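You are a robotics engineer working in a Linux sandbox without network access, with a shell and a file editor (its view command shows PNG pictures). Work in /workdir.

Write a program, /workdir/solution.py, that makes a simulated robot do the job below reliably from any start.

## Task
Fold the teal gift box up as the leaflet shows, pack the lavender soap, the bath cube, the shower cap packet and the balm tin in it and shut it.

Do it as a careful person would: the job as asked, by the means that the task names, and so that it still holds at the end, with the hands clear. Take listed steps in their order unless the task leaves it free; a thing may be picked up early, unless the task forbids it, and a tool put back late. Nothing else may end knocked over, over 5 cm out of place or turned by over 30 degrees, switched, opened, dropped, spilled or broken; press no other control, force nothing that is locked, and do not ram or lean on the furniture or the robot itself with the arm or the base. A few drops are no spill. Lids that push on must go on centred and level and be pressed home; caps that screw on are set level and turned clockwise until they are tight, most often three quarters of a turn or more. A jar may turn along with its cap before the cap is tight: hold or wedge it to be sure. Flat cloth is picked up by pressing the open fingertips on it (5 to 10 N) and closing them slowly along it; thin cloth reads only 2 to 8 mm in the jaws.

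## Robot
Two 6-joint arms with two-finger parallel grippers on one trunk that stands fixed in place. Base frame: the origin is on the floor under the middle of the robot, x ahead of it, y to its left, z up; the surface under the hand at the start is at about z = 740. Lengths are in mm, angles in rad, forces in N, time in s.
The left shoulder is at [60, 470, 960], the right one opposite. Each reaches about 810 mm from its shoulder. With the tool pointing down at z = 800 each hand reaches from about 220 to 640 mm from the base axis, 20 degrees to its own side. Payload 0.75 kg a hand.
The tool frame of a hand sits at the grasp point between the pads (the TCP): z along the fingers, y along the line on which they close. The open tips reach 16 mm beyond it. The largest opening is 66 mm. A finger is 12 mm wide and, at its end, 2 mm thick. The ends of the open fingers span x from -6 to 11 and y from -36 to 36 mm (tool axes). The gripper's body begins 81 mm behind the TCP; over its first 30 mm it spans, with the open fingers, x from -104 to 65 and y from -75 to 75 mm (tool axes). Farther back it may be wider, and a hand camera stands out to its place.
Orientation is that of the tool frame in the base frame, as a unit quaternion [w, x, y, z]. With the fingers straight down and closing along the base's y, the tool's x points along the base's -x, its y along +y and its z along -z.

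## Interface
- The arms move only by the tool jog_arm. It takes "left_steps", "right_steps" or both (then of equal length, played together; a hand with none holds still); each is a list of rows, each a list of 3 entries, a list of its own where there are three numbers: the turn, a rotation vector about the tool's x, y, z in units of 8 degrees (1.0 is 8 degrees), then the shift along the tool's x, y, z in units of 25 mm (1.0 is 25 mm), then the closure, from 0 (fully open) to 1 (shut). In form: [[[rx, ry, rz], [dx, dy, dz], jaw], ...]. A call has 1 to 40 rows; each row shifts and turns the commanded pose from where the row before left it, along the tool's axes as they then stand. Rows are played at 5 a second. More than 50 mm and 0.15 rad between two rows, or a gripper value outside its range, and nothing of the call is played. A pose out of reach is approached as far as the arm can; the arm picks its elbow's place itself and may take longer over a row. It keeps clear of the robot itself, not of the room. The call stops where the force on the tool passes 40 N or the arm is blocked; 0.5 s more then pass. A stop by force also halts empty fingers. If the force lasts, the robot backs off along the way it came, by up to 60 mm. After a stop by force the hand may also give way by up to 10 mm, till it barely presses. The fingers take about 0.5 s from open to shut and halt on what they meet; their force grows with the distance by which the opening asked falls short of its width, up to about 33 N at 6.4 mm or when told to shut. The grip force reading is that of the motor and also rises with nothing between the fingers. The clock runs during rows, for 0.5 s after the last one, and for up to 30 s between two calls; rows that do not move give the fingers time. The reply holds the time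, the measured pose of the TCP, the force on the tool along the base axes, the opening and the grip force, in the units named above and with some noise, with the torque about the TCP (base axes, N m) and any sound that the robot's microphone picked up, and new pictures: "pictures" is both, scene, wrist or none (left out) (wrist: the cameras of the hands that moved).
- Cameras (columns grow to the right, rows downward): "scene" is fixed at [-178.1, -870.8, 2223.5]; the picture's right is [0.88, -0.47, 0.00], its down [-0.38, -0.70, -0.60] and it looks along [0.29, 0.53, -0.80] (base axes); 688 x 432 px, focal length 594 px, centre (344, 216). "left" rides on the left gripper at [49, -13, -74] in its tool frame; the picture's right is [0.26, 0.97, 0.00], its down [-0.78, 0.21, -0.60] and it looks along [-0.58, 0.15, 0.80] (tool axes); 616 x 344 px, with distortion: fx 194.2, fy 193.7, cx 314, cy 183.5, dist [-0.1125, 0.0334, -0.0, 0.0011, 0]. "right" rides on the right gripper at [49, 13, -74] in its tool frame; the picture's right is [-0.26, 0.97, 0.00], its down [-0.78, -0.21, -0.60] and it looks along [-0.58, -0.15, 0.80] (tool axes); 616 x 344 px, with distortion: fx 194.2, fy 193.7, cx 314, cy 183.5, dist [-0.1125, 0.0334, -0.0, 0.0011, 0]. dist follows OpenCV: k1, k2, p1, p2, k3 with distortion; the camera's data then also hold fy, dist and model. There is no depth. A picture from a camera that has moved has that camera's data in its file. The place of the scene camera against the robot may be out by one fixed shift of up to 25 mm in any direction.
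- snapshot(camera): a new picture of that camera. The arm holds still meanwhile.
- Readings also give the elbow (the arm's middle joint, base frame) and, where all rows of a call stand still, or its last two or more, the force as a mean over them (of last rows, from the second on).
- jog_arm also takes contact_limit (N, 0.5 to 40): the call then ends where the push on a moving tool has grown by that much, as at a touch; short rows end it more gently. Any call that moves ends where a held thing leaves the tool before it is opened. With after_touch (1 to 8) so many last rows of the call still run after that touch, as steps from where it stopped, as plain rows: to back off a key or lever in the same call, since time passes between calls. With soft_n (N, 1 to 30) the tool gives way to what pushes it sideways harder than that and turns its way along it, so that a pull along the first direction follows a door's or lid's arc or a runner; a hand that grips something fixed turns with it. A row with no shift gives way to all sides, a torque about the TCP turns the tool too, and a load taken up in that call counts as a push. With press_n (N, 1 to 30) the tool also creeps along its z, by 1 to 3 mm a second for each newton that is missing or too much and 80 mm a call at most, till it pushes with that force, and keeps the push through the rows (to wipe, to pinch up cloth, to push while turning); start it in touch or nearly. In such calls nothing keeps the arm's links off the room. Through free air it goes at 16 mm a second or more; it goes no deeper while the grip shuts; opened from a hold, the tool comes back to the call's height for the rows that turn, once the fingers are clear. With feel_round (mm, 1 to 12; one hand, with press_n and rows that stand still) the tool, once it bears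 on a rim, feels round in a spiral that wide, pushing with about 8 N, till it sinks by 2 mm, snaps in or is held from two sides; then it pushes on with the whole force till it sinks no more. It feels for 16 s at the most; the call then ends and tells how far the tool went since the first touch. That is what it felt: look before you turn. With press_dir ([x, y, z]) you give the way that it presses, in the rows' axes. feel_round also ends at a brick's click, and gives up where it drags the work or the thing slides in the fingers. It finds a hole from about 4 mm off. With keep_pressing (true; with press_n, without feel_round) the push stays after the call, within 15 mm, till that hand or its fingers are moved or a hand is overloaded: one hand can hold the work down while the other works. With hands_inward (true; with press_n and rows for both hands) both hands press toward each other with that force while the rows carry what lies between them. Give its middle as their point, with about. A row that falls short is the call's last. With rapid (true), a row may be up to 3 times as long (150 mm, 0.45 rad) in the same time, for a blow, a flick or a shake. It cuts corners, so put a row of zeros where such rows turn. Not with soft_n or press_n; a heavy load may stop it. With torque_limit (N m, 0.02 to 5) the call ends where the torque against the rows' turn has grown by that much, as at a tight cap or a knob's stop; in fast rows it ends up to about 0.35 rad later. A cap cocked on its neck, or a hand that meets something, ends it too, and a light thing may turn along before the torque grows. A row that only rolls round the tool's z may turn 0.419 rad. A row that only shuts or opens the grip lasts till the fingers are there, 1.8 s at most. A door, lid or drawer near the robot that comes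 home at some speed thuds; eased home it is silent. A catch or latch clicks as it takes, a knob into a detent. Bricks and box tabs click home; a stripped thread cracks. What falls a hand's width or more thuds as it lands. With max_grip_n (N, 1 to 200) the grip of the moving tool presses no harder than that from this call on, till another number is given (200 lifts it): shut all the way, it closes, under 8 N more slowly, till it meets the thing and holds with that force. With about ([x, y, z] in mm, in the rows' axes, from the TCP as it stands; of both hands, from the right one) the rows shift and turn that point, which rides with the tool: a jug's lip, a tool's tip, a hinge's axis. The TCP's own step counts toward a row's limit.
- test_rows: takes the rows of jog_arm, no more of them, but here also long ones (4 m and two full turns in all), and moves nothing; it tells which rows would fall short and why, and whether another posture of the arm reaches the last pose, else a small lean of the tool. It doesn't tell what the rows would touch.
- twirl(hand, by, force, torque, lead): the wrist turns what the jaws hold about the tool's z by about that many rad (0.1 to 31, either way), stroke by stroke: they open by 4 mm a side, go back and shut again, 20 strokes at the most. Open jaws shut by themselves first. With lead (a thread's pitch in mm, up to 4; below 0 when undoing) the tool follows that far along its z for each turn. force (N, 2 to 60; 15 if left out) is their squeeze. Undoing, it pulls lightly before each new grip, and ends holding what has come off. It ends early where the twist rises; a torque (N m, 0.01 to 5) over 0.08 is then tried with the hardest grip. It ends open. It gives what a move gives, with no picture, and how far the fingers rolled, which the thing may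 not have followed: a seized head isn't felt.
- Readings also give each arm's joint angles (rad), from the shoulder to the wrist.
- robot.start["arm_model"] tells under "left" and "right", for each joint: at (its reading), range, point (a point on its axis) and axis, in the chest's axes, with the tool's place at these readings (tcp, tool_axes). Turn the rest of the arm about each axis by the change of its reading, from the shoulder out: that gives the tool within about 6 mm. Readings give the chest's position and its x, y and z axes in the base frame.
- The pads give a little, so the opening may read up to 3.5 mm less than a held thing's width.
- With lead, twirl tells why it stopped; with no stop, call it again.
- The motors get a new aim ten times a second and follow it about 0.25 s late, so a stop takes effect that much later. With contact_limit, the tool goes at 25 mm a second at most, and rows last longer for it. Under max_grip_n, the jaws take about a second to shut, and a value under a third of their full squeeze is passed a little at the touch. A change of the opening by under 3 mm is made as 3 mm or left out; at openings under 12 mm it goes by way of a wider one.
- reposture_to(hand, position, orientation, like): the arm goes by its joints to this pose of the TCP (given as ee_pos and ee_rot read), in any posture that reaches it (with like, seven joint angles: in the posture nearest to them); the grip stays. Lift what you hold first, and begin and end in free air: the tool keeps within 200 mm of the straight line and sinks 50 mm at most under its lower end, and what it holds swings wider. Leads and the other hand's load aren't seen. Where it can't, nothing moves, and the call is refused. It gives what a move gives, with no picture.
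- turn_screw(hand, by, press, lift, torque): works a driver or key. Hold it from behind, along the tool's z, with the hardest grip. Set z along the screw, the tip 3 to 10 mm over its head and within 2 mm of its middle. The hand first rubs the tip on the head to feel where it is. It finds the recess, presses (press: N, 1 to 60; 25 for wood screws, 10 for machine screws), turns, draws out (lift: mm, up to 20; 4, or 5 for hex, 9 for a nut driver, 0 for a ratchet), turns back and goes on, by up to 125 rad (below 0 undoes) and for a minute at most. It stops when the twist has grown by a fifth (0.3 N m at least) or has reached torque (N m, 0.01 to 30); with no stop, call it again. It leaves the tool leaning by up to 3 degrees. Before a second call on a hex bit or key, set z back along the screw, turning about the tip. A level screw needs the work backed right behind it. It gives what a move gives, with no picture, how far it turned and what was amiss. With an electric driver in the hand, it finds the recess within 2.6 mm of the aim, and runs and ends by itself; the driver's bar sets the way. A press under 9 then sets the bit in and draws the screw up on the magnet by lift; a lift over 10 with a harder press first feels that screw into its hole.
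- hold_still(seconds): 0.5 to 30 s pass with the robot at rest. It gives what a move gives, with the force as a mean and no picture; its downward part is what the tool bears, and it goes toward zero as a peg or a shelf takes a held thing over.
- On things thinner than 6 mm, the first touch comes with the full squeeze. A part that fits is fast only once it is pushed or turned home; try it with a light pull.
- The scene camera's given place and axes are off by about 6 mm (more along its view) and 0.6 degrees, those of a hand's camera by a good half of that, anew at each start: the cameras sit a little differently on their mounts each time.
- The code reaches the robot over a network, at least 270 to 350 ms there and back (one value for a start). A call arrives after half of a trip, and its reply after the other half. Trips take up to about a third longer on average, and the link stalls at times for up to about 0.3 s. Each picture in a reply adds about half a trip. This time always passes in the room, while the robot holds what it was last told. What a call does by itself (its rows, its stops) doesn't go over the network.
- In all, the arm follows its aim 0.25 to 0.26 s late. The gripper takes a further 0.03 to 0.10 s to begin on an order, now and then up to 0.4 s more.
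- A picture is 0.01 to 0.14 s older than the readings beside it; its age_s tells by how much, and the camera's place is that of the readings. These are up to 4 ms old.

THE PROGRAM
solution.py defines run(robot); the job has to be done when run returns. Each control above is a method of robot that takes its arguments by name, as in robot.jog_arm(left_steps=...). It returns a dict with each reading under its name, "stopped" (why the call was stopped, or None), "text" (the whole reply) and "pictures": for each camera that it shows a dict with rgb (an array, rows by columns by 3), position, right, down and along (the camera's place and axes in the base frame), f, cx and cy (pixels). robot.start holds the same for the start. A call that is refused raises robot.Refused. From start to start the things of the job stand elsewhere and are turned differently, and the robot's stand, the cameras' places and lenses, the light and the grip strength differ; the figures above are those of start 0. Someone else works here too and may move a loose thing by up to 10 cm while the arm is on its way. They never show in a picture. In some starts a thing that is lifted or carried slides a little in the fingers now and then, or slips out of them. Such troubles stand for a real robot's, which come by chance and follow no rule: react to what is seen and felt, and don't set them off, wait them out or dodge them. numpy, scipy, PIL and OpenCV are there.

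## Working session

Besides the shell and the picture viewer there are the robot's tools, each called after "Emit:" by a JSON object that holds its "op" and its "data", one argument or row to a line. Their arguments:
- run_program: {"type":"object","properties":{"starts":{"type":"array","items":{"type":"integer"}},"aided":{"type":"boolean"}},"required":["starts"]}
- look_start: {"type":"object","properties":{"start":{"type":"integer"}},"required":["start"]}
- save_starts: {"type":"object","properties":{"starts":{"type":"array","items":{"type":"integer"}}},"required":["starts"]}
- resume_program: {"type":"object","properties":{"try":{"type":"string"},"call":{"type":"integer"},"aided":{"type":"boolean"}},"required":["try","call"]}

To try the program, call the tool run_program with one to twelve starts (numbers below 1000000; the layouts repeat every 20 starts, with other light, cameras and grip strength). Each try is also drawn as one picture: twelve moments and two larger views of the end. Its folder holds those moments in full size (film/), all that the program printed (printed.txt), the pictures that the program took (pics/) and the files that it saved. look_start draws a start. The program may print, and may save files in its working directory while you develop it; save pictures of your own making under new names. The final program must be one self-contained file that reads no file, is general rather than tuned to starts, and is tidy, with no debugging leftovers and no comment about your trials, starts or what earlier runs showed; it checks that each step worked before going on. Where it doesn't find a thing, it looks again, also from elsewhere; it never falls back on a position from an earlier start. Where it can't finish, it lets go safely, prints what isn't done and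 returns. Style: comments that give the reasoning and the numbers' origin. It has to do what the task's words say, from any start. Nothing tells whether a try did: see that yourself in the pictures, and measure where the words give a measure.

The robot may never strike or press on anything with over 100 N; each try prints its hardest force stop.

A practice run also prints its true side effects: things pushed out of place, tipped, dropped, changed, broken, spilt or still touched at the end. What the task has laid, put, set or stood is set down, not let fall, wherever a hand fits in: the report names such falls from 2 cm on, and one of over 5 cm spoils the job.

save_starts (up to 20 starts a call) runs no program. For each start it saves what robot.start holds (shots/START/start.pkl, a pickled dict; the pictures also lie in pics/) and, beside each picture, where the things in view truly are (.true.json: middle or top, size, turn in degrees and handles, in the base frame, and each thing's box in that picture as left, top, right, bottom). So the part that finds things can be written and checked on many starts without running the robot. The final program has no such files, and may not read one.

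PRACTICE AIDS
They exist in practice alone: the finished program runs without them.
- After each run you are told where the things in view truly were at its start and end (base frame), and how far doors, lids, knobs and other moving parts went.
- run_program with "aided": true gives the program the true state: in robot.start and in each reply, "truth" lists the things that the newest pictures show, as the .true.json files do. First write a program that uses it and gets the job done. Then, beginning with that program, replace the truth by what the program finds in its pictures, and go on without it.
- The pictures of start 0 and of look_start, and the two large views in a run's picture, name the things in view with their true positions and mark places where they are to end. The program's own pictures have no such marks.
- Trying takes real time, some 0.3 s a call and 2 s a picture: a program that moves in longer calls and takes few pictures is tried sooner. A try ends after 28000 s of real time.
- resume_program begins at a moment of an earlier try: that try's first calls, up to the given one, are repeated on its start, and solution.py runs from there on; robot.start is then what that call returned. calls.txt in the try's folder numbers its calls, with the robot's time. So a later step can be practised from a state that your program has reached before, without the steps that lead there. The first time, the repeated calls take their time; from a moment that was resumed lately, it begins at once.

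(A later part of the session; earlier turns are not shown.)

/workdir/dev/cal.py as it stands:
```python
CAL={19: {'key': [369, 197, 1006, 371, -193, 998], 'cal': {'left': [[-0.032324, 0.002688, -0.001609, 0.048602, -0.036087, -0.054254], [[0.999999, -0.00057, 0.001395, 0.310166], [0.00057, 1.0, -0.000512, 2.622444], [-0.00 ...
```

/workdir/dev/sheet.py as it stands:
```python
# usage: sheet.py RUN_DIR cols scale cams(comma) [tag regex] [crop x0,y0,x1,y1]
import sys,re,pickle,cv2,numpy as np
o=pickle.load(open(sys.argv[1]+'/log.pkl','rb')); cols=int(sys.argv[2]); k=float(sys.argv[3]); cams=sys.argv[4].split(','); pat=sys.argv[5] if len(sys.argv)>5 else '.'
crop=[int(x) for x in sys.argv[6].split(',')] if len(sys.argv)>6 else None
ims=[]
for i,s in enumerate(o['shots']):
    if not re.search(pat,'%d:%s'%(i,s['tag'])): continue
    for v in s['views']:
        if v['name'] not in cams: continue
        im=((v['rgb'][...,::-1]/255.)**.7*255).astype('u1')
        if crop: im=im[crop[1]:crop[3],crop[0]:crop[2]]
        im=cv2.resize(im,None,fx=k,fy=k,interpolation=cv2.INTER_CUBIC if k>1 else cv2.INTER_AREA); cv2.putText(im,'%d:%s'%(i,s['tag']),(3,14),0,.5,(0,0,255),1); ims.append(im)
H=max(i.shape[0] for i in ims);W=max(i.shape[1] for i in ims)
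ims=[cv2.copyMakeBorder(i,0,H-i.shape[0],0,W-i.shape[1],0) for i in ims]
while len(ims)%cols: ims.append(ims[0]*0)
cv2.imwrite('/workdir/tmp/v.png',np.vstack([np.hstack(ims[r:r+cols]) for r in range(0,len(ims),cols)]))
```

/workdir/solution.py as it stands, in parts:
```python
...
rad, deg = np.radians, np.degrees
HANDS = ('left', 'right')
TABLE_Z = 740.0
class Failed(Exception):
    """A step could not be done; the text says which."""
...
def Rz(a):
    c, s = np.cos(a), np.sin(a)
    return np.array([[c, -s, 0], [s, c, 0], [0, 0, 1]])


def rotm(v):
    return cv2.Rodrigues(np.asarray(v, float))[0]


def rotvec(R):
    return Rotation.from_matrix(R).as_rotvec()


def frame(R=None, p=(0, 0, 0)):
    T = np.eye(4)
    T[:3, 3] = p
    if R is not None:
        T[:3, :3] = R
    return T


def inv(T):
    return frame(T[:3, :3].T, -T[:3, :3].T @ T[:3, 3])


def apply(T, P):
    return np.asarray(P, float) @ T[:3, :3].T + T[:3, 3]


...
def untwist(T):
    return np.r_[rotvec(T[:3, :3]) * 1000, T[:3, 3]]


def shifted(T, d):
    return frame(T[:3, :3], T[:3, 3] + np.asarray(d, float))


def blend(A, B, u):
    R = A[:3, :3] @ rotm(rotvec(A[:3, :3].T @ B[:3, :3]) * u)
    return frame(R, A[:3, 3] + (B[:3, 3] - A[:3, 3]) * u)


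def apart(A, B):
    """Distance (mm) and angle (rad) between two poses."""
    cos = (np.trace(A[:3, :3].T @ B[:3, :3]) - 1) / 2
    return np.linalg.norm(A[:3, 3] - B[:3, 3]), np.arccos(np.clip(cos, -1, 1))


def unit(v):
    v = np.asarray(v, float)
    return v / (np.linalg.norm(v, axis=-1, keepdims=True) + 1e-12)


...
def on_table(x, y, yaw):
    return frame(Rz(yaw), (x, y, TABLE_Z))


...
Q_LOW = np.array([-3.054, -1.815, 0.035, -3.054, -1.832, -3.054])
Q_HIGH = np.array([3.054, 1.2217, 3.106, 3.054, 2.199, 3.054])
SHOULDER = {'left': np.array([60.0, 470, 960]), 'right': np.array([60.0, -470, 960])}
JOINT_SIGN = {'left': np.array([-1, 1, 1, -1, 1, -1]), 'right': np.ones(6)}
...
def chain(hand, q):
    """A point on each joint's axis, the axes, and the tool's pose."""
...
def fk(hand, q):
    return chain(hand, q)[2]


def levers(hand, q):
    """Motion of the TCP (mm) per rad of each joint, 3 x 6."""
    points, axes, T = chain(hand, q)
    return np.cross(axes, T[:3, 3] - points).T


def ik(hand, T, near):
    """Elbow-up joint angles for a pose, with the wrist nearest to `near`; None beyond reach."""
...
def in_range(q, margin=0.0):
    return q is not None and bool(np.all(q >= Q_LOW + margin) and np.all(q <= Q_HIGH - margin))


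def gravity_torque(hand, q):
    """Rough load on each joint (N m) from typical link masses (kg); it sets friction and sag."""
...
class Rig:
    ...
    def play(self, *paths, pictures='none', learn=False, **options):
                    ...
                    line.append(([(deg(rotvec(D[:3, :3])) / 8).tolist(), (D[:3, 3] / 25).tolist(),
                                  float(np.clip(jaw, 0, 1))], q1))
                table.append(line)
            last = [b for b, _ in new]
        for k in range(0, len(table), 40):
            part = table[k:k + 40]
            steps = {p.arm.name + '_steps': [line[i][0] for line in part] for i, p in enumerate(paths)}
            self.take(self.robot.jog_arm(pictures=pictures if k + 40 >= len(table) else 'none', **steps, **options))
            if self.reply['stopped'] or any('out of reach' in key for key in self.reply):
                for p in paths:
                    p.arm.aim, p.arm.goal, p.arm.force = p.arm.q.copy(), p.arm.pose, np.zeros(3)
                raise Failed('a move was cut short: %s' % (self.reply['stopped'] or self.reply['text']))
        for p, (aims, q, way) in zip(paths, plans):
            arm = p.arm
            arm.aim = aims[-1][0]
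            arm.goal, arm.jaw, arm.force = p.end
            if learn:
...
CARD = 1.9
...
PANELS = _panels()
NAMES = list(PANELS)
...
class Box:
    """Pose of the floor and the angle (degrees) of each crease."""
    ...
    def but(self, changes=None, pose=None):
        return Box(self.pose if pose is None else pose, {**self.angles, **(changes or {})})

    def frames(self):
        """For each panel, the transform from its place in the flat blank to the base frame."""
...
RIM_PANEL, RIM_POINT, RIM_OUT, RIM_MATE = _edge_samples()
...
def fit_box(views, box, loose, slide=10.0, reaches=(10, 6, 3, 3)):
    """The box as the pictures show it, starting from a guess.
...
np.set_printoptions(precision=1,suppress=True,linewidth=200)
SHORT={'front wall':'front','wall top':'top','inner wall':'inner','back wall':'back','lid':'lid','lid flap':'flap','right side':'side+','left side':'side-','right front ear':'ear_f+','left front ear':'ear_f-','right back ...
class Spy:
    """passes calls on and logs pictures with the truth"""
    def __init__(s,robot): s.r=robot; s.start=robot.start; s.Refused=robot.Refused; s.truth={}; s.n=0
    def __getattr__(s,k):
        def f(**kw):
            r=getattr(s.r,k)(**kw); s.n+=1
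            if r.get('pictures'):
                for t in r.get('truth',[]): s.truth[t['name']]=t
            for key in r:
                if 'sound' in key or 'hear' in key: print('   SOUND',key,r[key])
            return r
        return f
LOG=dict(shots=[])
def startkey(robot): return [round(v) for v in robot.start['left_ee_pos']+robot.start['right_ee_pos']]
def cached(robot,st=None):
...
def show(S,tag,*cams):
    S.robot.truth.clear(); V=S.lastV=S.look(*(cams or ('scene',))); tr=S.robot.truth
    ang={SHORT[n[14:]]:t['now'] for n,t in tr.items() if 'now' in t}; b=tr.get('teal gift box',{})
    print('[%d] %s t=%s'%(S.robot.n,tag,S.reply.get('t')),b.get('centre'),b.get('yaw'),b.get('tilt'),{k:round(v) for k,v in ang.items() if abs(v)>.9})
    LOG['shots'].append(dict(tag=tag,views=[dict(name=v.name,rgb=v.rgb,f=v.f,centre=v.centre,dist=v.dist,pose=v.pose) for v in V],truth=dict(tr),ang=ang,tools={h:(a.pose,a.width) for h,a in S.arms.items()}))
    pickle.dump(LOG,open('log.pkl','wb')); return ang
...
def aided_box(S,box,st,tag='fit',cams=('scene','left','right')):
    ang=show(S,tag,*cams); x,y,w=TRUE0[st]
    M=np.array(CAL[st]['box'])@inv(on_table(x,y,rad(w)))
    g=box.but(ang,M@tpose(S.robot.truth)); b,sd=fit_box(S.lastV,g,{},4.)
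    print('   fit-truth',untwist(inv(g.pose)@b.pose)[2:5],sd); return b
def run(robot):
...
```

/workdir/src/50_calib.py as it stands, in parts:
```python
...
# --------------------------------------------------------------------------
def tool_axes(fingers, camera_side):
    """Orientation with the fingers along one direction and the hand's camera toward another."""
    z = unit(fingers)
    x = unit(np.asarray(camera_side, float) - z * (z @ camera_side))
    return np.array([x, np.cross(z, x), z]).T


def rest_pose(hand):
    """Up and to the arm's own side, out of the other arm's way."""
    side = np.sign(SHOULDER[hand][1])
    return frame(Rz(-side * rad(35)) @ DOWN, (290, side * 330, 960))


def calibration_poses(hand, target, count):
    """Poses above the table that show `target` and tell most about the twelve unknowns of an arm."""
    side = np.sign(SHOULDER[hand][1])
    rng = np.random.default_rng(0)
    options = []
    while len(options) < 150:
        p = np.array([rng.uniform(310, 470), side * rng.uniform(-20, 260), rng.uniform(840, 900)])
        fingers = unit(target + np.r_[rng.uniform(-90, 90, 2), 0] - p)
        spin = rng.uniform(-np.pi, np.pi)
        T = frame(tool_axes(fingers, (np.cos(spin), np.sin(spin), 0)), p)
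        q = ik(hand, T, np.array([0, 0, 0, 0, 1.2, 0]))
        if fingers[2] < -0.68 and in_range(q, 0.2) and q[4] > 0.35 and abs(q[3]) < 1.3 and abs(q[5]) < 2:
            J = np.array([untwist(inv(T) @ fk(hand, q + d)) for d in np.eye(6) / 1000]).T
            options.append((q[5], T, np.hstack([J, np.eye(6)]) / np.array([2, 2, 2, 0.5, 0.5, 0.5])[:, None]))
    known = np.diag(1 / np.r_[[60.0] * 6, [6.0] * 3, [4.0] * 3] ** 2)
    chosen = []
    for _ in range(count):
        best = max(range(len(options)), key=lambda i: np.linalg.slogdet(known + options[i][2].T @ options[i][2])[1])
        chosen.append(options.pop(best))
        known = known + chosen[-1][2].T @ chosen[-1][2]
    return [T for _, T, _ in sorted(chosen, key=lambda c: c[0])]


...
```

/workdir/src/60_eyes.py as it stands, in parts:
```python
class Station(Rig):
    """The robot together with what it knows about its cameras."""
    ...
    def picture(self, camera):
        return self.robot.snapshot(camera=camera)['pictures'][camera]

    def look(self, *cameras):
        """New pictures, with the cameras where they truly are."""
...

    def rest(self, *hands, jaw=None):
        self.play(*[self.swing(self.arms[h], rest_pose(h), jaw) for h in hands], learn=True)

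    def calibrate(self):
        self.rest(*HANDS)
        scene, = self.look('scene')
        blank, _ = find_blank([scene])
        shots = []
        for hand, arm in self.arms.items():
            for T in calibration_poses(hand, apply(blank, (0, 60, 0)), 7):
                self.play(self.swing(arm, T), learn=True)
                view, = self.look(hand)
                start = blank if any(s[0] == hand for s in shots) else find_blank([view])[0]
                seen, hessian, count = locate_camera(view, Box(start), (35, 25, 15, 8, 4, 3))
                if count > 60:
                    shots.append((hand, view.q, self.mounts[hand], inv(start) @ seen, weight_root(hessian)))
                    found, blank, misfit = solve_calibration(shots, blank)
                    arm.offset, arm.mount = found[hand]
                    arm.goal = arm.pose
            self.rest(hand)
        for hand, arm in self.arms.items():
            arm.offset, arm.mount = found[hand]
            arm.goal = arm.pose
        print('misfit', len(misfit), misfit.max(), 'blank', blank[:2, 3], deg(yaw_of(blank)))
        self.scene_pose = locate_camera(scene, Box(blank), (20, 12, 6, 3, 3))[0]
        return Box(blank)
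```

```bash
cd /workdir && python3 dev/sheet.py runs/015_start13 2 1 left,scene 'rel120|rel170'
```

```text
(no output)
```

View /workdir/tmp/v.png

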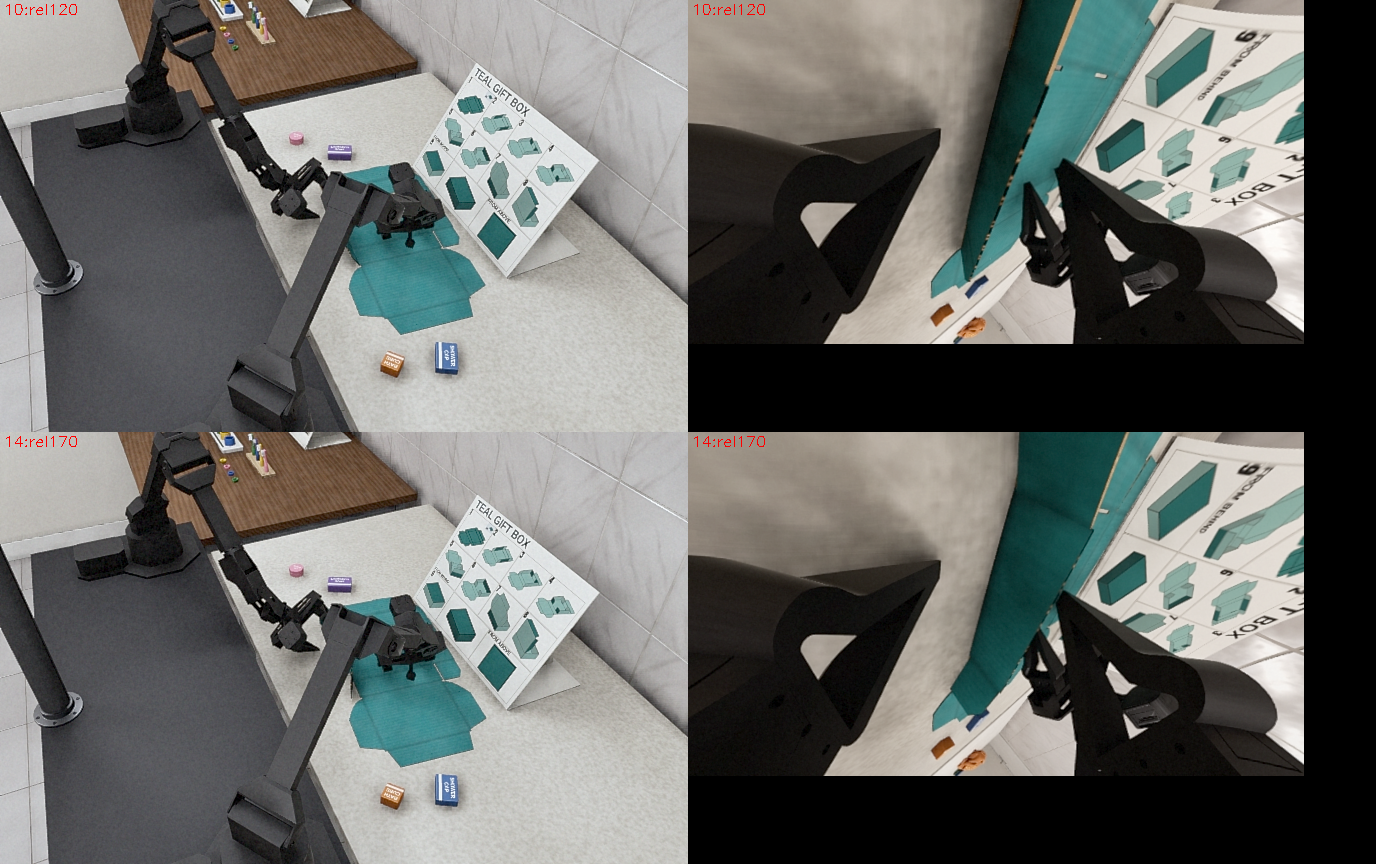

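```bash
cd /workdir && cat > src/15_body.py <<'E'


# --------------------------------------------------------------------------
# The gripper's shape, as blocks (x0, x1, y0, y1, z0, z1) in the tool frame.
# Sizes are the stated ones, filled in from pictures of one hand by the other.
# --------------------------------------------------------------------------
OPEN = 66.0
TIP = np.array([2.5, 0, 15.7])      # middle of the line between the fingertips
TIP_HALF = 4.5                      # half the width of a fingertip
BODY = [(-18, 35, -75, 75, -110, -75),      # rail
        (35, 68, -35, 35, -100, -70),       # camera
        (-125, -30, -25, 25, -160, -100),   # bracket opposite the camera
        (-30, 30, -35, 35, -240, -110)]     # wrist
FINGER = [(-3, 8, 0, 4, 8, 15.7), (-8, 13, 0, 9, -5, 8), (-15, 20, 0, 16, -22, -5), (-27, 32, 0, 27, -75, -22)]
PLATFORM = np.array([(-400, 180, -680, 680, 770, 830)], float)      # the plate that the arms stand on


def gripper_blocks(width, fingers=True):
    blocks = list(BODY)
    for x0, x1, y0, y1, z0, z1 in FINGER if fingers else []:
        blocks += [(x0, x1, width / 2 + y0, width / 2 + y1, z0, z1), (x0, x1, -width / 2 - y1, -width / 2 - y0, z0, z1)]
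    return np.array(blocks, float)


def block_points(blocks):
    grid = np.stack(np.meshgrid(*[(0, 0.5, 1)] * 3), -1).reshape(-1, 3)
    return (blocks[:, None, ::2] + grid * (blocks[:, None, 1::2] - blocks[:, None, ::2])).reshape(-1, 3)


def gap_to_blocks(points, blocks):
    """Least distance from points to blocks; below zero inside one."""
    d = np.maximum(blocks[:, ::2] - points[:, None], points[:, None] - blocks[:, 1::2])
    return (np.linalg.norm(np.maximum(d, 0), axis=2) + np.minimum(d.max(2), 0)).min()


def gap_between_hands(A, width_a, B, width_b):
    a, b = gripper_blocks(width_a), gripper_blocks(width_b)
    return min(gap_to_blocks(apply(inv(B) @ A, block_points(a)), b), gap_to_blocks(apply(inv(A) @ B, block_points(b)), a))


def tool_axes(fingers, camera_side):
    """Orientation with the fingers along one direction and the hand's camera toward another."""
    z = unit(fingers)
    x = unit(np.asarray(camera_side, float) - z * (z @ camera_side))
    return np.array([x, np.cross(z, x), z]).T


def tips_at(R, point, toward=(0, 0, 0), width=0.0):
    """Pose that has the fingertips' lower corners around `point`.

    With `toward`, one fingertip is at the point and the other lies `width` off on that side."""
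    side = np.sign(R[:, 1] @ toward) * width / 2
    return frame(R, np.asarray(point, float) + R[:, 1] * side - R @ TIP + (0, 0, TIP_HALF * abs(R[2, 0])))
E
cat > src/20_motion.py <<'E'


# --------------------------------------------------------------------------
# Motion.  All poses here are true ones: the readings plus the joint offsets
# that the calibration finds.
# --------------------------------------------------------------------------
STIFFNESS = np.array([43.0, 265, 227, 10, 37, 10])     # N m / rad of the joints
ROW_TIME = 0.2
USUAL_WRIST = np.array([0, 0, 0, 0, 1.2, 0])
NO_LOAD = np.zeros(6)


class Stopped(Failed):
    """The robot cut a move short."""


class Arm:
    def __init__(self, name, reply):
        self.name = name
        self.side = np.sign(SHOULDER[name][1])
        self.offset = np.zeros(6)       # true minus read joint angles
        self.mount = np.eye(4)          # true camera against the camera as given
        self.trim = np.zeros(6)         # learnt rest error of the joints
        self.read(reply)
        self.opening = OPEN             # what the fingers were last told
        self.forget_aim()

    def forget_aim(self):
        """After a stop the motors' aim is only known to lie near the readings."""
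        self.aim, self.goal, self.load, self.aim_known = self.q.copy(), self.pose, NO_LOAD, False

    def read(self, reply):
        coarse = np.array(reply[self.name + '_joint angles'])[[0, 1, 3, 4, 5, 6]] * JOINT_SIGN[self.name]
        # The position is given more finely than the angles, so it corrects them.
        J = levers(self.name, coarse)
        miss = np.array(reply[self.name + '_ee_pos']) - fk(self.name, coarse)[:3, 3]
        self.q = coarse + J.T @ np.linalg.solve(J @ J.T + 1e4 * np.eye(3), miss)
        self.width = reply[self.name + '_width']
        self.felt = np.array(reply[self.name + '_ft_force'])

    @property
    def pose(self):
        return fk(self.name, self.q + self.offset)

    def joints(self, T, near=None):
        """Joint readings at which the tool truly has pose T."""
        q = ik(self.name, T, (self.q if near is None else near) + self.offset)
        return None if q is None else q - self.offset

    def aim_for(self, q, way, load):
        """The aim that brings the soft joints to q, moving in direction `way` (-1..1 each), under a load.

        Sag and dead band (mrad) were fitted to the rest errors after free moves."""
        g = gravity_torque(self.name, q)
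        sag = np.array([0, 2.7 * g[1] + 1, 4, 8.5 * g[3], 4 * g[4], 0]) / 1000
        band = np.array([2.5, 6.5 + 1.5 * abs(g[1]), 7.5, 3.3, 5.2, 5]) / 1000
        points, axes, T = chain(self.name, q + self.offset)
        torque = np.cross(axes, T[:3, 3] - points) @ load[:3] + axes @ load[3:]
        return np.clip(q - sag - self.trim + way * band + torque / 1000 / STIFFNESS, Q_LOW + 0.003, Q_HIGH - 0.003)


class Path:
    """Way points for one hand; a step is (pose, opening, load), and one step makes one row."""

    def __init__(self, arm):
        self.arm = arm
        self.steps = []
        self.end = (arm.goal, arm.opening, arm.load)

    def to(self, T=None, speed=60.0, opening=None, push=None, at=None, rows=None):
        """Straight on to T, at `speed` mm/s (a rad of turn counts as 200 mm).

        `push` is the force (N) that the hand is to put on the work by then, at the point `at`."""
        A, opening0, load0 = self.end
        T = A if T is None else T
        opening = opening0 if opening is None else opening
        load = load0
        if push is not None:
            lever = T[:3, :3] @ TIP if at is None else at - T[:3, 3]
            load = np.r_[np.zeros(3) + push, np.cross(lever, np.zeros(3) + push)]
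        length, angle = apart(A, T)
        n = rows or max(1, int(np.ceil(max(length, 200 * angle) / (speed * ROW_TIME))))
        for u in np.arange(1, n + 1) / n:
            self.steps.append((blend(A, T, u), opening0 + (opening - opening0) * u, load0 + (load - load0) * u))
        self.end = self.steps[-1]
        return self

    def by(self, shift, speed=60.0, **more):
        return self.to(shifted(self.end[0], shift), speed, **more)

    def wait(self, rows):
        return self.to(rows=rows)

    def swing(self, T, opening=None, speed=170.0):
        """On to T along a line that is straight in the joints, for long moves in free air."""
        arm = self.arm
        q0, q1 = ik(arm.name, self.end[0], arm.q), ik(arm.name, T, USUAL_WRIST)
        if q1 is None:
            raise Failed('the %s hand cannot reach %s' % (arm.name, T[:3, 3].round()))
        n = int(np.abs((q1 - q0) * [550, 550, 400, 200, 200, 150]).max() / (speed * ROW_TIME)) + 1
        for u in np.arange(1, n + 1) / n:
            self.to(fk(arm.name, q0 + (q1 - q0) * u), opening=opening, push=0, rows=1)
        return self


class Rig:
    def __init__(self, robot):
        self.robot = robot
        self.reply = robot.start
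        self.arms = {h: Arm(h, robot.start) for h in HANDS}

    def take(self, reply):
        self.reply = reply
        for arm in self.arms.values():
            arm.read(reply)

    def regain_aim(self, arm):
        """Rows count from the motors' aim; one absolute move, in free air, makes it known."""
        if not arm.aim_known:
            T = fk(arm.name, arm.aim)
            x, y, z, w = Rotation.from_matrix(T[:3, :3]).as_quat()
            like = np.insert(arm.aim * JOINT_SIGN[arm.name], 2, 0.0)
            self.take(self.robot.reposture_to(hand=arm.name, position=T[:3, 3].tolist(), orientation=[w, x, y, z],
                                              like=like.tolist()))
            arm.aim_known = True

    def aims(self, path, rows):
        """Joint aims and openings for a path, drawn out to `rows` rows."""
        arm = path.arm
        steps = path.steps + [path.end] * (rows - len(path.steps))
        q, way, out = arm.q, np.zeros(6), []
        for T, opening, load in steps:
            new = arm.joints(T, q)
            if not in_range(new):
                raise Failed('the %s hand cannot reach %s' % (arm.name, T[:3, 3].round()))
            way = np.clip(way + (new - q) / 0.002, -1, 1)
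            q = new
            out.append((arm.aim_for(q, way, load), opening))
        # Two rows let the joints arrive; the last takes the friction lead off, so they do not creep on.
        return out + [out[-1]] * 2 + [(arm.aim_for(q, 0, load), opening)], q, way

    def play(self, *paths, learn=False, **options):
        """Play paths of one or both hands together."""
        rows = max(len(p.steps) for p in paths)
        plans = [self.aims(p, rows) for p in paths]
        table = []      # per row, the row of each hand
        last = [p.arm.aim for p in paths]
        for k in range(rows + 3):
            new = [plan[0][k] for plan in plans]
            moves = [apart(fk(p.arm.name, a), fk(p.arm.name, b)) for p, a, (b, _) in zip(paths, last, new)]
            parts = int(max(max(d / 45, a / 0.135) for d, a in moves)) + 1     # limits of one row
            for i in range(parts):
                line = []
                for p, a, (b, opening) in zip(paths, last, new):
                    D = inv(fk(p.arm.name, a + (b - a) * i / parts)) @ fk(p.arm.name, a + (b - a) * (i + 1) / parts)
                    line.append([(deg(rotvec(D[:3, :3])) / 8).tolist(), (D[:3, 3] / 25).tolist(),
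                                 float(np.clip(1 - opening / OPEN, 0, 1))])
                table.append(line)
            last = [b for b, _ in new]
        for part in np.array_split(np.arange(len(table)), (len(table) + 39) // 40):
            steps = {p.arm.name + '_steps': [table[k][i] for k in part] for i, p in enumerate(paths)}
            self.take(self.robot.jog_arm(**steps, **options))
            if self.reply['stopped'] or any('out of reach' in key for key in self.reply):
                for p in paths:
                    p.arm.forget_aim()
                    p.arm.opening = p.arm.width
                raise Stopped('a move was cut short: %s' % (self.reply['stopped'] or 'out of reach'))
        for p, (aims, q, way) in zip(paths, plans):
            arm = p.arm
            arm.aim = aims[-1][0]
            arm.goal, arm.opening, arm.load = p.end
            if learn:
                arm.trim += 0.2 * np.clip(arm.q - q, -0.01, 0.01) * (np.abs(way) > 0.99)

    def settle(self, *arms, within=1.2, tries=4):
        """Nudge hands that stand in free air until the readings are on the goal."""
        for _ in range(tries):
            off = [a for a in arms if apart(a.pose, a.goal)[0] > within]
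            if not off:
                break
            self.play(*[Path(a).wait(1) for a in off], learn=True)
E
python3 - <<'E'
s=open('src/50_calib.py').read()
i=s.index('def tool_axes'); j=s.index('def rest_pose')
s=s[:i]+s[j:]
s=s.replace("np.array([0, 0, 0, 0, 1.2, 0])","USUAL_WRIST")
open('src/50_calib.py','w').write(s)
s=open('src/60_eyes.py').read()
s=s.replace("""    def rest(self, *hands, jaw=None):
        self.play(*[self.swing(self.arms[h], rest_pose(h), jaw) for h in hands], learn=True)
""","""    def rest(self, *arms):
        for arm in arms:
            self.regain_aim(arm)
        self.play(*[Path(arm).swing(rest_pose(arm.name), OPEN) for arm in arms], learn=True)
""").replace("self.rest(*HANDS)","self.rest(*self.arms.values())").replace("self.rest(hand)","self.rest(arm)").replace("self.play(self.swing(arm, T), learn=True)","self.play(Path(arm).swing(T), learn=True)")
open('src/60_eyes.py','w').write(s)
E
cat > src/70_fold.py <<'E'


# --------------------------------------------------------------------------
# Folding
# --------------------------------------------------------------------------
UP = np.array([0, 0, 1.0])
TRAVEL_Z = TABLE_Z + 95     # fingertips pass over standing walls at this height
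# crease: (width of the panel beyond it, place along it where the fingers work)
FLAT_CREASES = {'side+': (52, -25), 'side-': (52, -25), 'wing+': (44.5, 235), 'wing-': (44.5, 235),
                'flap': (44.4, 0), 'top': (56, 0)}


class Crease:
    """A crease that lies on the table, and the poses of a hand that works across it."""

    def __init__(self, box, name, arm, lean):
        _, point, axis, _ = PANELS[name]
        self.width, place = FLAT_CREASES[name]
        along = np.abs(axis)
        R = box.pose[:3, :3]
        self.hinge = apply(box.pose, point * (1 - along) + along * place)
        self.axis, self.out = R @ axis, R @ np.cross(UP, axis)
        # The hand leans along the crease toward its shoulder, with the camera on the low side.
        self.toward = self.axis * np.sign(self.axis @ (SHOULDER[arm.name] - self.hinge))
        self.axes = tool_axes(-UP * np.cos(rad(lean)) - self.toward * np.sin(rad(lean)), self.toward)

    def point(self, angle, radius, under=0.0):
        """A point of the panel folded up by `angle`, `under` mm beneath its middle plane."""
        return self.hinge + rotm(self.axis * rad(angle)) @ (self.out * radius - UP * under)

    def rolled(self, angle):
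        return rotm(self.axis * rad(angle)) @ self.axes


class Folder(Station):
    def take_sides(self):
        lid_left = self.box.pose[1, 1] > 0
        self.front, self.back = (self.arms[h] for h in (HANDS[::-1] if lid_left else HANDS))
        self.near = -1 if lid_left else 1       # sign of the box's x on the robot's side
        self.station = on_table(405, 65 * self.front.side, 0 if lid_left else np.pi)

    # -- getting about ------------------------------------------------------
    def rise(self, path):
        T = path.end[0]
        return path.by((0, 0, max(0, TRAVEL_Z - apply(T, TIP)[2])), speed=100, push=0)

    def go_over(self, arm, T, opening, short=0.0):
        """Up, across and down to `short` mm above T."""
        if not arm.aim_known:
            self.play(self.rise(Path(arm)))
            self.regain_aim(arm)
        over = shifted(T, (0, 0, max(short, TRAVEL_Z - apply(T, TIP)[2])))
        path = self.rise(Path(arm)).swing(over, opening)
        self.play(path.to(shifted(T, (0, 0, short)), speed=90), learn=True)

    def hold_pose(self, arm, x, y, lean, turn=0.0):
        """Both fingertips on the card at (x, y) of the box; the hand leans to its own side."""
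        own = self.box.pose[:3, :3] @ Rz(rad(turn)) @ (0, 1 if arm is self.back else -1, 0)
        R = tool_axes(-UP * np.cos(rad(lean)) - own * np.sin(rad(lean)), own)
        return tips_at(R, apply(self.box.pose, (x, y, CARD)))

    def hold(self, arm, x, y, lean, turn=0.0, press=14.0, opening=OPEN):
        T = self.hold_pose(arm, x, y, lean, turn)
        self.go_over(arm, T, opening, short=6)
        self.play(Path(arm).to(T, rows=2).to(push=-UP * press, rows=3))

    def let_go(self, *arms):
        self.play(*[self.rise(Path(arm).to(push=0, rows=2)) for arm in arms])

    # -- moving the blank ---------------------------------------------------
    def drag(self, goal):
        self.hold(self.front, 0, -40, 25, press=7)
        self.hold(self.back, 0, 170, 25, press=7)
        paths = []
        start = self.box.pose
        n = int(max(apart(start, goal)[0], 200 * apart(start, goal)[1]) / 8) + 2
        for arm in (self.front, self.back):
            path, grip = Path(arm), inv(start) @ arm.goal
            for u in np.arange(1, n + 1) / n:
                T = blend(start, goal, u) @ grip
                way = unit(T[:3, 3] - path.end[0][:3, 3])
                path.to(T, push=7 * (0.4 * way - UP), rows=1)
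            paths.append(path.to(push=-7 * UP, rows=1))
        self.play(*paths)
        self.let_go(self.front, self.back)
        self.box = self.box.but(pose=goal)

    # -- single creases -----------------------------------------------------
    def pinch_up(self, arm, name, lean, turn=38.0):
        c = Crease(self.box, name, arm, lean)
        back = min(11.0, OPEN - c.width - 4)
        opening = min(OPEN, c.width + back + 5)

        def pose(roll, behind, width):
            at = c.point(0, -behind, -CARD / 2)
            return tips_at(c.rolled(roll), at, c.out, width), at

        T, at = pose(-1.5, back, opening)
        self.go_over(arm, T, opening, short=6)
        self.settle(arm)
        self.play(Path(arm).to(T, rows=2).to(push=-17 * UP, at=at, rows=3))
        T, at = pose(-1.5, back - 2, c.width + back - 2)
        path = Path(arm).to(opening=0, rows=1).to(T, push=-17 * UP, at=at, rows=3).wait(1)
        for roll in np.linspace(0, turn, 9)[1:]:
            T, at = pose(roll, back - 4, c.width + back - 4 - roll / 25)
            path.to(T, push=-17 * UP, at=at, rows=1)
        try:
            self.play(path, max_grip_n=9)
        except Stopped:
            pass
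        self.debug('pinched', arm)
        out = c.rolled(turn)[:, 1] * np.sign(c.rolled(turn)[:, 1] @ c.out)
        self.play(Path(arm).by(out * 5, opening=OPEN, push=0, rows=3).by(UP * 40), max_grip_n=200)
        self.play(self.rise(Path(arm)))

    def sweep(self, arm, name, lean, peak):
        c = Crease(self.box, name, arm, lean)
        start = self.box.angles[name] + (self.box.angles['inner'] if name == 'top' else 0)
        R = c.rolled(-4)

        def pose(point):
            return tips_at(R, point, -c.out, OPEN)

        edge = c.point(start, c.width)
        low = edge - UP * min(12, edge[2] - TABLE_Z - 2.5)
        self.go_over(arm, pose(low + c.out * 8), OPEN)
        path = Path(arm).to(pose(low - c.out * 1), speed=30)
        for angle in np.arange(start + 8, peak + 0.1, 6):
            if angle < 75:
                point = c.point(angle, c.width - 2) - UP * 10
            else:
                point = c.point(angle, c.width - 10, CARD / 2)
            path.to(pose(point), speed=40)
        self.play(path.to(pose(c.point(peak, c.width - 10, CARD / 2)), push=-2 * UP, rows=2))
        self.debug('peak', arm)
        path = Path(arm)
        for angle in np.arange(peak - 10, 60, -10):
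            path.to(pose(c.point(angle, c.width - 10, CARD / 2)), push=0, speed=50)
        self.play(self.rise(path.by(c.out * 15)))

    def fold_ear(self, arm, name, lean):
        side = PANELS[name][0]
        s, e = np.sign(PANELS[name][1][:2])
        F = self.box.frames()[side]
        hinge = apply(F, (s * 124, e * 77, CARD / 2))      # 22 mm under the ear's top edge
        B = self.box.pose[:3, :3]
        outward, endward = B[:, 0] * s, B[:, 1] * e
        R = tool_axes(-UP * np.cos(rad(lean)) - endward * np.sin(rad(lean)), endward)

        def to(path, out, end, opening, **more):
            return path.to(tips_at(R, hinge + outward * out + endward * end, outward, opening), opening=opening, **more)

        self.go_over(arm, tips_at(R, hinge + outward * 30 + endward * 32, outward, 12), 12)
        path = Path(arm)
        for out, end, opening in ((10, 32, 15), (-5, 32, 27), (-18, 27, 42), (-28, 17, 54), (-32, 3, 60), (-30, -12, 57),
                                  (-22, -24, 42), (-12, -28, 24)):
            to(path, out, end, opening, speed=40)
        to(path, -1, -28, 0, rows=1).wait(3)
        self.play(path, max_grip_n=12)
        self.debug('squeezed', arm)
        path = to(Path(arm), -12, -28, 24, rows=2)
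        to(path, -25, -24, 48, rows=3)
        to(path, -32, 0, 60, speed=50)
        to(path, -32, 14, 60, speed=50)
        self.play(self.rise(path), max_grip_n=200)
E
cat > dev/common.py <<'E'

import pickle
np.set_printoptions(precision=1,suppress=True,linewidth=200)
SHORT={'front wall':'front','wall top':'top','inner wall':'inner','back wall':'back','lid':'lid','lid flap':'flap','right side':'side+','left side':'side-','right front ear':'ear_f+','left front ear':'ear_f-','right back ear':'ear_b+','left back ear':'ear_b-','right lid wing':'wing+','left lid wing':'wing-'}
class Spy:
    """passes calls on and logs pictures with the truth"""
    def __init__(s,robot): s.r=robot; s.start=robot.start; s.Refused=robot.Refused; s.truth={}; s.n=0
    def __getattr__(s,k):
        def f(**kw):
            r=getattr(s.r,k)(**kw); s.n+=1
            if r.get('pictures'):
                for t in r.get('truth',[]): s.truth[t['name']]=t
            for key in r:
                if 'sound' in key or 'hear' in key: print('   SOUND',s.n,key,r[key])
            if r.get('stopped'): print('   STOP',s.n,r['stopped'][:90])
            for key in r:
                if 'out of reach' in key: print('   REACH',s.n,key,r[key])
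            return r
        return f
LOG=dict(shots=[],marks={})
def startkey(robot): return [round(v) for v in robot.start['left_ee_pos']+robot.start['right_ee_pos']]
def tpose(tr):
    b=tr['teal gift box']; return on_table(b['centre'][0],b['centre'][1],rad(b['yaw']))
TRUE0={13:(472,1,175),0:(371,22,-149),7:(369,-27,-26),19:(440,63,-177)}
def err(a): return '%s err %s F %s w %.0f'%(a.name[0],a.pose[:3,3]-a.goal[:3,3],a.felt.round(),a.width)
class Dev(Folder):
    def boot(S):
        if RESUME:
            d=pickle.loads(RESUME); S.robot.n=d['n']
            for h,a in S.arms.items(): a.__dict__.update(d['arms'][h])
            S.__dict__.update(d['self']); S.box=Box(*d['box']); S.take_sides(); return d['name']
        k=np.array(startkey(S.robot))
        S.st=[s for s,c in CAL.items() if c['key'] is not None and np.abs(k-c['key']).max()<2][0]; c=CAL[S.st]
        for h,a in S.arms.items(): a.offset,a.mount,_=[np.array(x) for x in c['cal'][h]]; a.goal=a.pose
        S.scene_pose=np.array(c['scene']); S.box=Box(np.array(c['box'])); S.take_sides(); S.rest(*S.arms.values())
    def mark(S,name):
        own={k:v for k,v in S.__dict__.items() if k not in('robot','arms','reply','box','front','back','lastV')}
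        LOG['marks'][name]=pickle.dumps(dict(name=name,n=S.robot.n,arms={h:dict(a.__dict__) for h,a in S.arms.items()},self=own,box=(S.box.pose,S.box.angles)))
        print('== mark',name,'call',S.robot.n); pickle.dump(LOG,open('log.pkl','wb'))
    def show(S,tag,*cams):
        S.robot.truth.clear(); V=S.lastV=S.look(*(cams or ('scene',))); tr=S.robot.truth
        ang={SHORT[n[14:]]:t['now'] for n,t in tr.items() if 'now' in t}; b=tr.get('teal gift box',{})
        print('[%d] %s t=%.0f'%(S.robot.n,tag,S.reply.get('t')),*[round(v) for v in b.get('centre',[])],b.get('yaw'),b.get('tilt') or '',' '.join('%s:%d'%(k,round(v)) for k,v in sorted(ang.items()) if abs(v-S.box.angles[k])>1.4))
        LOG['shots'].append(dict(tag=tag,views=[dict(name=v.name,rgb=v.rgb,f=v.f,centre=v.centre,dist=v.dist,pose=v.pose) for v in V],truth=dict(tr),ang=ang,box=(S.box.pose,dict(S.box.angles)),tools={h:(a.pose,a.width) for h,a in S.arms.items()}))
        pickle.dump(LOG,open('log.pkl','wb')); return ang
    def debug(S,tag,arm): print('   ',err(arm),end=' '); S.show(tag,arm.name)
    def see(S,tag,*cams):
        ang=S.show(tag,*(cams or ('scene','left','right'))); x,y,w=TRUE0[S.st]
        M=np.array(CAL[S.st]['box'])@inv(on_table(x,y,rad(w)))
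        g=S.box.but(ang,M@tpose(S.robot.truth) if 'teal gift box' in S.robot.truth else None); S.box,sd=fit_box(S.lastV,g,{},3.)
        LOG['shots'][-1]['fit']=(S.box.pose,dict(S.box.angles))
        d=untwist(inv(g.pose)@S.box.pose)[2:5]
        if np.abs(d[1:]).max()>4: print('   fit-truth',d,sd)
def steps(robot,todo):
    S=Dev(Spy(robot)); done=S.boot(); names=[n for n,_ in todo]
    for n,f in todo[names.index(done)+1 if done else 0:]:
        f(S); S.play(Path(S.front).wait(1)) if 0 else None; S.robot.hold_still(seconds=.5); S.mark(n)
E
cat > dev/mk.sh <<'E'
# usage: mk.sh dev/expN.py [RUNDIR MARK]
cd /workdir
python3 - "$2" "$3" <<'P'
import sys,pickle
r=None
if sys.argv[1]:
    r=pickle.load(open(sys.argv[1]+'/log.pkl','rb'))['marks'][sys.argv[2]]; print('resume at call',pickle.loads(r)['n'])
open('tmp/resume.py','w').write('RESUME=%r\n'%r)
P
cat src/[1-8]*.py dev/cal.py tmp/resume.py dev/common.py "$1" > solution.py
E
cat > dev/exp10.py <<'E'
def s_drag(S):
    S.drag(S.station); S.see('dragged')
def side(sg):
    def f(S):
        n='side'+('+' if sg*S.near>0 else '-')
        S.hold(S.back,-sg*S.near*12,65,33); S.see('held')
        S.pinch_up(S.front,n,33); S.see('pinch')
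        S.sweep(S.front,n,33,146); S.see('swept')
    return f
def run(robot):
    steps(robot,[('drag',s_drag),('near',side(1)),('far',side(-1))])
E
sh dev/mk.sh dev/exp10.py
cat > dev/dry.py <<'E'
# dry run of solution.py's steps with an ideal robot: reports reach failures and clearances
import sys,re,pickle
sys.path.insert(0,'/workdir'); src=open('/workdir/solution.py').read(); exec(compile(src,'solution.py','exec'))
st=int(sys.argv[1]) if len(sys.argv)>1 else 13
s0=pickle.load(open(f'/workdir/shots/{st}/start.pkl','rb'))
class Fake:
    start=s0; Refused=Exception
    def __getattr__(s,k): return lambda **kw: s0
W={}
def note(k,v,where):
    if v<W.get(k,(1e9,))[0]: W[k]=(v,where)
def play(S,*paths,learn=False,**o):
    rows=max(len(p.steps) for p in paths); plans=[S.aims(p,rows) for p in paths]; who=sys._getframe(1).f_code.co_name+':%d'%sys._getframe(1).f_lineno
    F=S.box.frames()
    for k in range(rows):
        now={h:(a.goal,a.opening) for h,a in S.arms.items()}
        for p,pl in zip(paths,plans):
            T,w,_=(p.steps+[p.end]*rows)[k]; now[p.arm.name]=(T,w); q=pl[0][k][0]
            P=apply(T,block_points(gripper_blocks(w))); body=apply(T,block_points(gripper_blocks(w,False)))
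            note('plat',gap_to_blocks(P,PLATFORM),who); note('table',body[:,2].min()-740,who)
            note('leaf',((600-P[:,0])+(P[:,2]-740)*.4).min(),who)
            Wp=T[:3,3]-199.8*T[:3,2]-SHOULDER[p.arm.name]; note('reach',605.8-np.linalg.norm(Wp),who); note('joint',1000*np.minimum(q-Q_LOW,Q_HIGH-q)[[0,1,3,4,5]].min(),who); note('q4',1000*abs(q[4]),who)
            for n in NAMES:
                O=PANELS[n][3]; pts=apply(inv(T)@F[n],RIM_POINT[RIM_PANEL==NAMES.index(n)])
                if len(pts): note('card',gap_to_blocks(pts,gripper_blocks(w,False)),who+' '+n)
        note('hands',gap_between_hands(*now['left'],*now['right']),who)
    for p,(aims,q,way) in zip(paths,plans):
        a=p.arm; a.q=q; a.aim=q; a.goal,a.opening,a.load=p.end; a.width=a.opening
Dev.play=play; Dev.regain_aim=lambda S,a:setattr(a,'aim_known',True); Dev.show=lambda *a:{}; Dev.debug=lambda *a:None; Dev.see=lambda *a:None
Station.__init__=lambda S,r:Rig.__init__(S,r)
def mark(S,name):
    print(name,' | '.join('%s %.0f %s'%(k,v,w if v<(25 if k not in('joint','q4') else 150) else '') for k,(v,w) in W.items())); W.clear()
Dev.mark=mark
def after(meth,fn):
    old=getattr(Dev,meth)
    def new(S,*a,**k): r=old(S,*a,**k); fn(S,*a,**k); return r
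    setattr(Dev,meth,new)
after('pinch_up',lambda S,arm,n,*a,**k:S.box.angles.update({n:14}))
after('sweep',lambda S,arm,n,lean,peak,**k:S.box.angles.update({n:.58*peak-4}))
after('fold_ear',lambda S,arm,n,*a,**k:S.box.angles.update({n:98}))
run(Fake())
E
python3 dev/dry.py 13
```

```text
drag plat 141  | table 54  | leaf 78  | reach 63  | joint 275  | q4 546  | card 53  | hands 77 
near plat 23 go_over:835 | table 21 pinch_up:889 | leaf 131  | reach 99  | joint 344  | q4 268  | card 28  | hands -2 go_over:835Traceback (most recent call last):
  File "/workdir/dev/dry.py", line 41, in <module>
    run(Fake())
    ~~~^^^^^^^^
  File "solution.py", line 1016, in run
    steps(robot,[('drag',s_drag),('near',side(1)),('far',side(-1))])
    ~~~~~^^^^^^^^^^^^^^^^^^^^^^^^^^^^^^^^^^^^^^^^^^^^^^^^^^^^^^^^^^^
  File "solution.py", line 1005, in steps
    f(S); S.play(Path(S.front).wait(1)) if 0 else None; S.robot.hold_still(seconds=.5); S.mark(n)
    ~^^^
  File "solution.py", line 1012, in f
    S.pinch_up(S.front,n,33); S.see('pinch')
    ~~~~~~~~~~^^^^^^^^^^^^^^
  File "/workdir/dev/dry.py", line 36, in new
    def new(S,*a,**k): r=old(S,*a,**k); fn(S,*a,**k); return r
                         ~~~^^^^^^^^^^
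  File "solution.py", line 889, in pinch_up
    self.play(path, max_grip_n=9)
    ~~~~~~~~~^^^^^^^^^^^^^^^^^^^^
  File "/workdir/dev/dry.py", line 13, in play
    rows=max(len(p.steps) for p in paths); plans=[S.aims(p,rows) for p in paths]; who=sys._getframe(1).f_code.co_name+':%d'%sys._getframe(1).f_lineno
                                                  ~~~~~~^^^^^^^^
  File "solution.py", line 356, in aims
    raise Failed('the %s hand cannot reach %s' % (arm.name, T[:3, 3].round()))
Failed: the left hand cannot reach [508.  96. 773.]
```

```bash
cd /workdir && sed -i "s/'side+': (52, -25), 'side-': (52, -25)/'side+': (52, -40), 'side-': (52, -40)/" src/70_fold.py && cat > dev/exp10.py <<'E'
def s_drag(S):
    S.drag(S.station); S.see('dragged')
def side(sg):
    def f(S):
        n='side'+('+' if sg*S.near>0 else '-')
        S.hold(S.back,-sg*S.near*12,70,35); S.see('held')
        S.pinch_up(S.front,n,25 if sg>0 else 18); S.see('pinch')
        S.sweep(S.front,n,25,146); S.see('swept')
    return f
def ears(e):
    def f(S):
        arm,other=(S.front,S.back) if e=='f' else (S.back,S.front)
        if e=='b': S.let_go(S.back); S.rest(S.back)
        else: S.play(S.rise(Path(S.front))); S.rest(S.front)
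        S.hold(other,0,60 if e=='f' else -10,25); S.see('held')
        for sg in '+-':
            S.fold_ear(arm,'ear_'+e+sg,20); S.see('ear')
    return f
def run(robot):
    steps(robot,[('drag',s_drag),('near',side(1)),('far',side(-1)),('ears_f',ears('f')),('ears_b',ears('b'))])
E
sh dev/mk.sh dev/exp10.py; python3 dev/dry.py 13 2>&1 | tail -8;  python3 dev/dry.py 7 2>&1 | tail -8
```

```text
    self.play(path, max_grip_n=12)
    ~~~~~~~~~^^^^^^^^^^^^^^^^^^^^^
  File "/workdir/dev/dry.py", line 13, in play
    rows=max(len(p.steps) for p in paths); plans=[S.aims(p,rows) for p in paths]; who=sys._getframe(1).f_code.co_name+':%d'%sys._getframe(1).f_lineno
                                                  ~~~~~~^^^^^^^^
  File "solution.py", line 356, in aims
    raise Failed('the %s hand cannot reach %s' % (arm.name, T[:3, 3].round()))
Failed: the right hand cannot reach [505.   9. 786.]
    self.play(path, max_grip_n=12)
    ~~~~~~~~~^^^^^^^^^^^^^^^^^^^^^
  File "/workdir/dev/dry.py", line 13, in play
    rows=max(len(p.steps) for p in paths); plans=[S.aims(p,rows) for p in paths]; who=sys._getframe(1).f_code.co_name+':%d'%sys._getframe(1).f_lineno
                                                  ~~~~~~^^^^^^^^
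  File "solution.py", line 356, in aims
    raise Failed('the %s hand cannot reach %s' % (arm.name, T[:3, 3].round()))
Failed: the left hand cannot reach [504.  -3. 786.]
```

```bash
cd /workdir && sed -i "s/S.fold_ear(arm,'ear_'+e+sg,20)/S.fold_ear(arm,'ear_'+e+sg,20 if e=='f' else 30)/" dev/exp10.py && sed -i 's/on_table(405, 65 \* self.front.side/on_table(400, 45 * self.front.side/' src/70_fold.py && sh dev/mk.sh dev/exp10.py; python3 dev/dry.py 13 2>&1 | tail -6;  python3 dev/dry.py 7 2>&1 | tail -6
```

```text
drag plat 141  | table 54  | leaf 78  | reach 63  | joint 275  | q4 525  | card 53  | hands 77 
near plat 17 go_over:835 | table 29  | leaf 135  | reach 125  | joint 402  | q4 225  | card 36  | hands 5 pinch_up:894
far plat 67  | table 34  | leaf 27  | reach 36  | joint 166  | q4 179  | card 29  | hands -11 pinch_up:894
ears_f plat 17 go_over:835 | table 54  | leaf 30  | reach 63  | joint 361  | q4 344  | card 39  | hands 38 
ears_b plat 9 go_over:835 | table 54  | leaf 26  | reach 37  | joint 206  | q4 299  | card 16 hold:846 ear_f- | hands 14 go_over:835
drag plat 65  | table 54  | leaf 96  | reach 112  | joint 421  | q4 262  | card 53  | hands 77 
near plat 17 go_over:835 | table 29  | leaf 135  | reach 125  | joint 392  | q4 242  | card 36  | hands 5 pinch_up:894
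far plat 67  | table 34  | leaf 27  | reach 36  | joint 165  | q4 196  | card 29  | hands -11 pinch_up:894
ears_f plat 17 go_over:835 | table 54  | leaf 30  | reach 63  | joint 360  | q4 361  | card 39  | hands 39 
ears_b plat 9 go_over:835 | table 54  | leaf 26  | reach 37  | joint 196  | q4 273  | card 16 hold:846 ear_f+ | hands 15 go_over:835
```

```bash
cd /workdir && python3 - <<'E'
s=open('src/70_fold.py').read()
s=s.replace("""    def rise(self, path):
        T = path.end[0]
        return path.by((0, 0, max(0, TRAVEL_Z - apply(T, TIP)[2])), speed=100, push=0)
""","""    def drawn_back(self, T):
        \"\"\"The pose at travel height from which the hand comes down to T: back along its lean, away from the other hand.\"\"\"
        along = self.box.pose[:3, 1]
        slant = np.clip(T[:3, 2] @ along / T[2, 2], -0.7, 0.7)
        return shifted(T, (UP + along * slant) * max(0, TRAVEL_Z - apply(T, TIP)[2]))

    def rise(self, path):
        return path.to(self.drawn_back(path.end[0]), speed=100, push=0)
""")
s=s.replace("""        over = shifted(T, (0, 0, max(short, TRAVEL_Z - apply(T, TIP)[2])))
        path = self.rise(Path(arm)).swing(over, opening)
        self.play(path.to(shifted(T, (0, 0, short)), speed=90), learn=True)""","""        T = shifted(T, UP * short)
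        self.play(self.rise(Path(arm)).swing(self.drawn_back(T), opening).to(T, speed=90), learn=True)""")
s=s.replace("push=0, rows=3).by(UP * 40), max_grip_n=200)\n        self.play(self.rise(Path(arm)))","push=0, rows=3).by(UP * 5), max_grip_n=200)\n        self.play(self.rise(Path(arm)))")
open('src/70_fold.py','w').write(s)
E
sh dev/mk.sh dev/exp10.py; python3 dev/dry.py 13 2>&1 | tail -6
```

```text
drag plat 141  | table 54  | leaf 78  | reach 68  | joint 275  | q4 525  | card 53  | hands 77 
near plat 17 go_over:839 | table 29  | leaf 135  | reach 126  | joint 402  | q4 225  | card 36  | hands 12 pinch_up:898
far plat 67  | table 34  | leaf 27  | reach 41  | joint 166  | q4 179  | card 29  | hands -4 pinch_up:898
ears_f plat 17 go_over:839 | table 52  | leaf 30  | reach 70  | joint 361  | q4 344  | card 39  | hands 49 
ears_b plat 9 go_over:839 | table 54  | leaf 26  | reach 37  | joint 206  | q4 299  | card 16 hold:850 ear_f- | hands 39 
```

```bash
cd /workdir && sed -i 's/S.near\*12,70,35)/S.near*12,74,40)/' dev/exp10.py && sh dev/mk.sh dev/exp10.py; python3 dev/dry.py 13 2>&1 | tail -6
```

```text
drag plat 141  | table 54  | leaf 78  | reach 68  | joint 275  | q4 525  | card 53  | hands 77 
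near plat 17 go_over:839 | table 28  | leaf 134  | reach 138  | joint 407  | q4 225  | card 36  | hands 28 
far plat 67  | table 28  | leaf 27  | reach 41  | joint 166  | q4 179  | card 30  | hands 14 pinch_up:898
ears_f plat 17 go_over:839 | table 43  | leaf 30  | reach 70  | joint 361  | q4 344  | card 39  | hands 49 
ears_b plat 9 go_over:839 | table 54  | leaf 26  | reach 37  | joint 206  | q4 299  | card 16 hold:850 ear_f- | hands 39 
```

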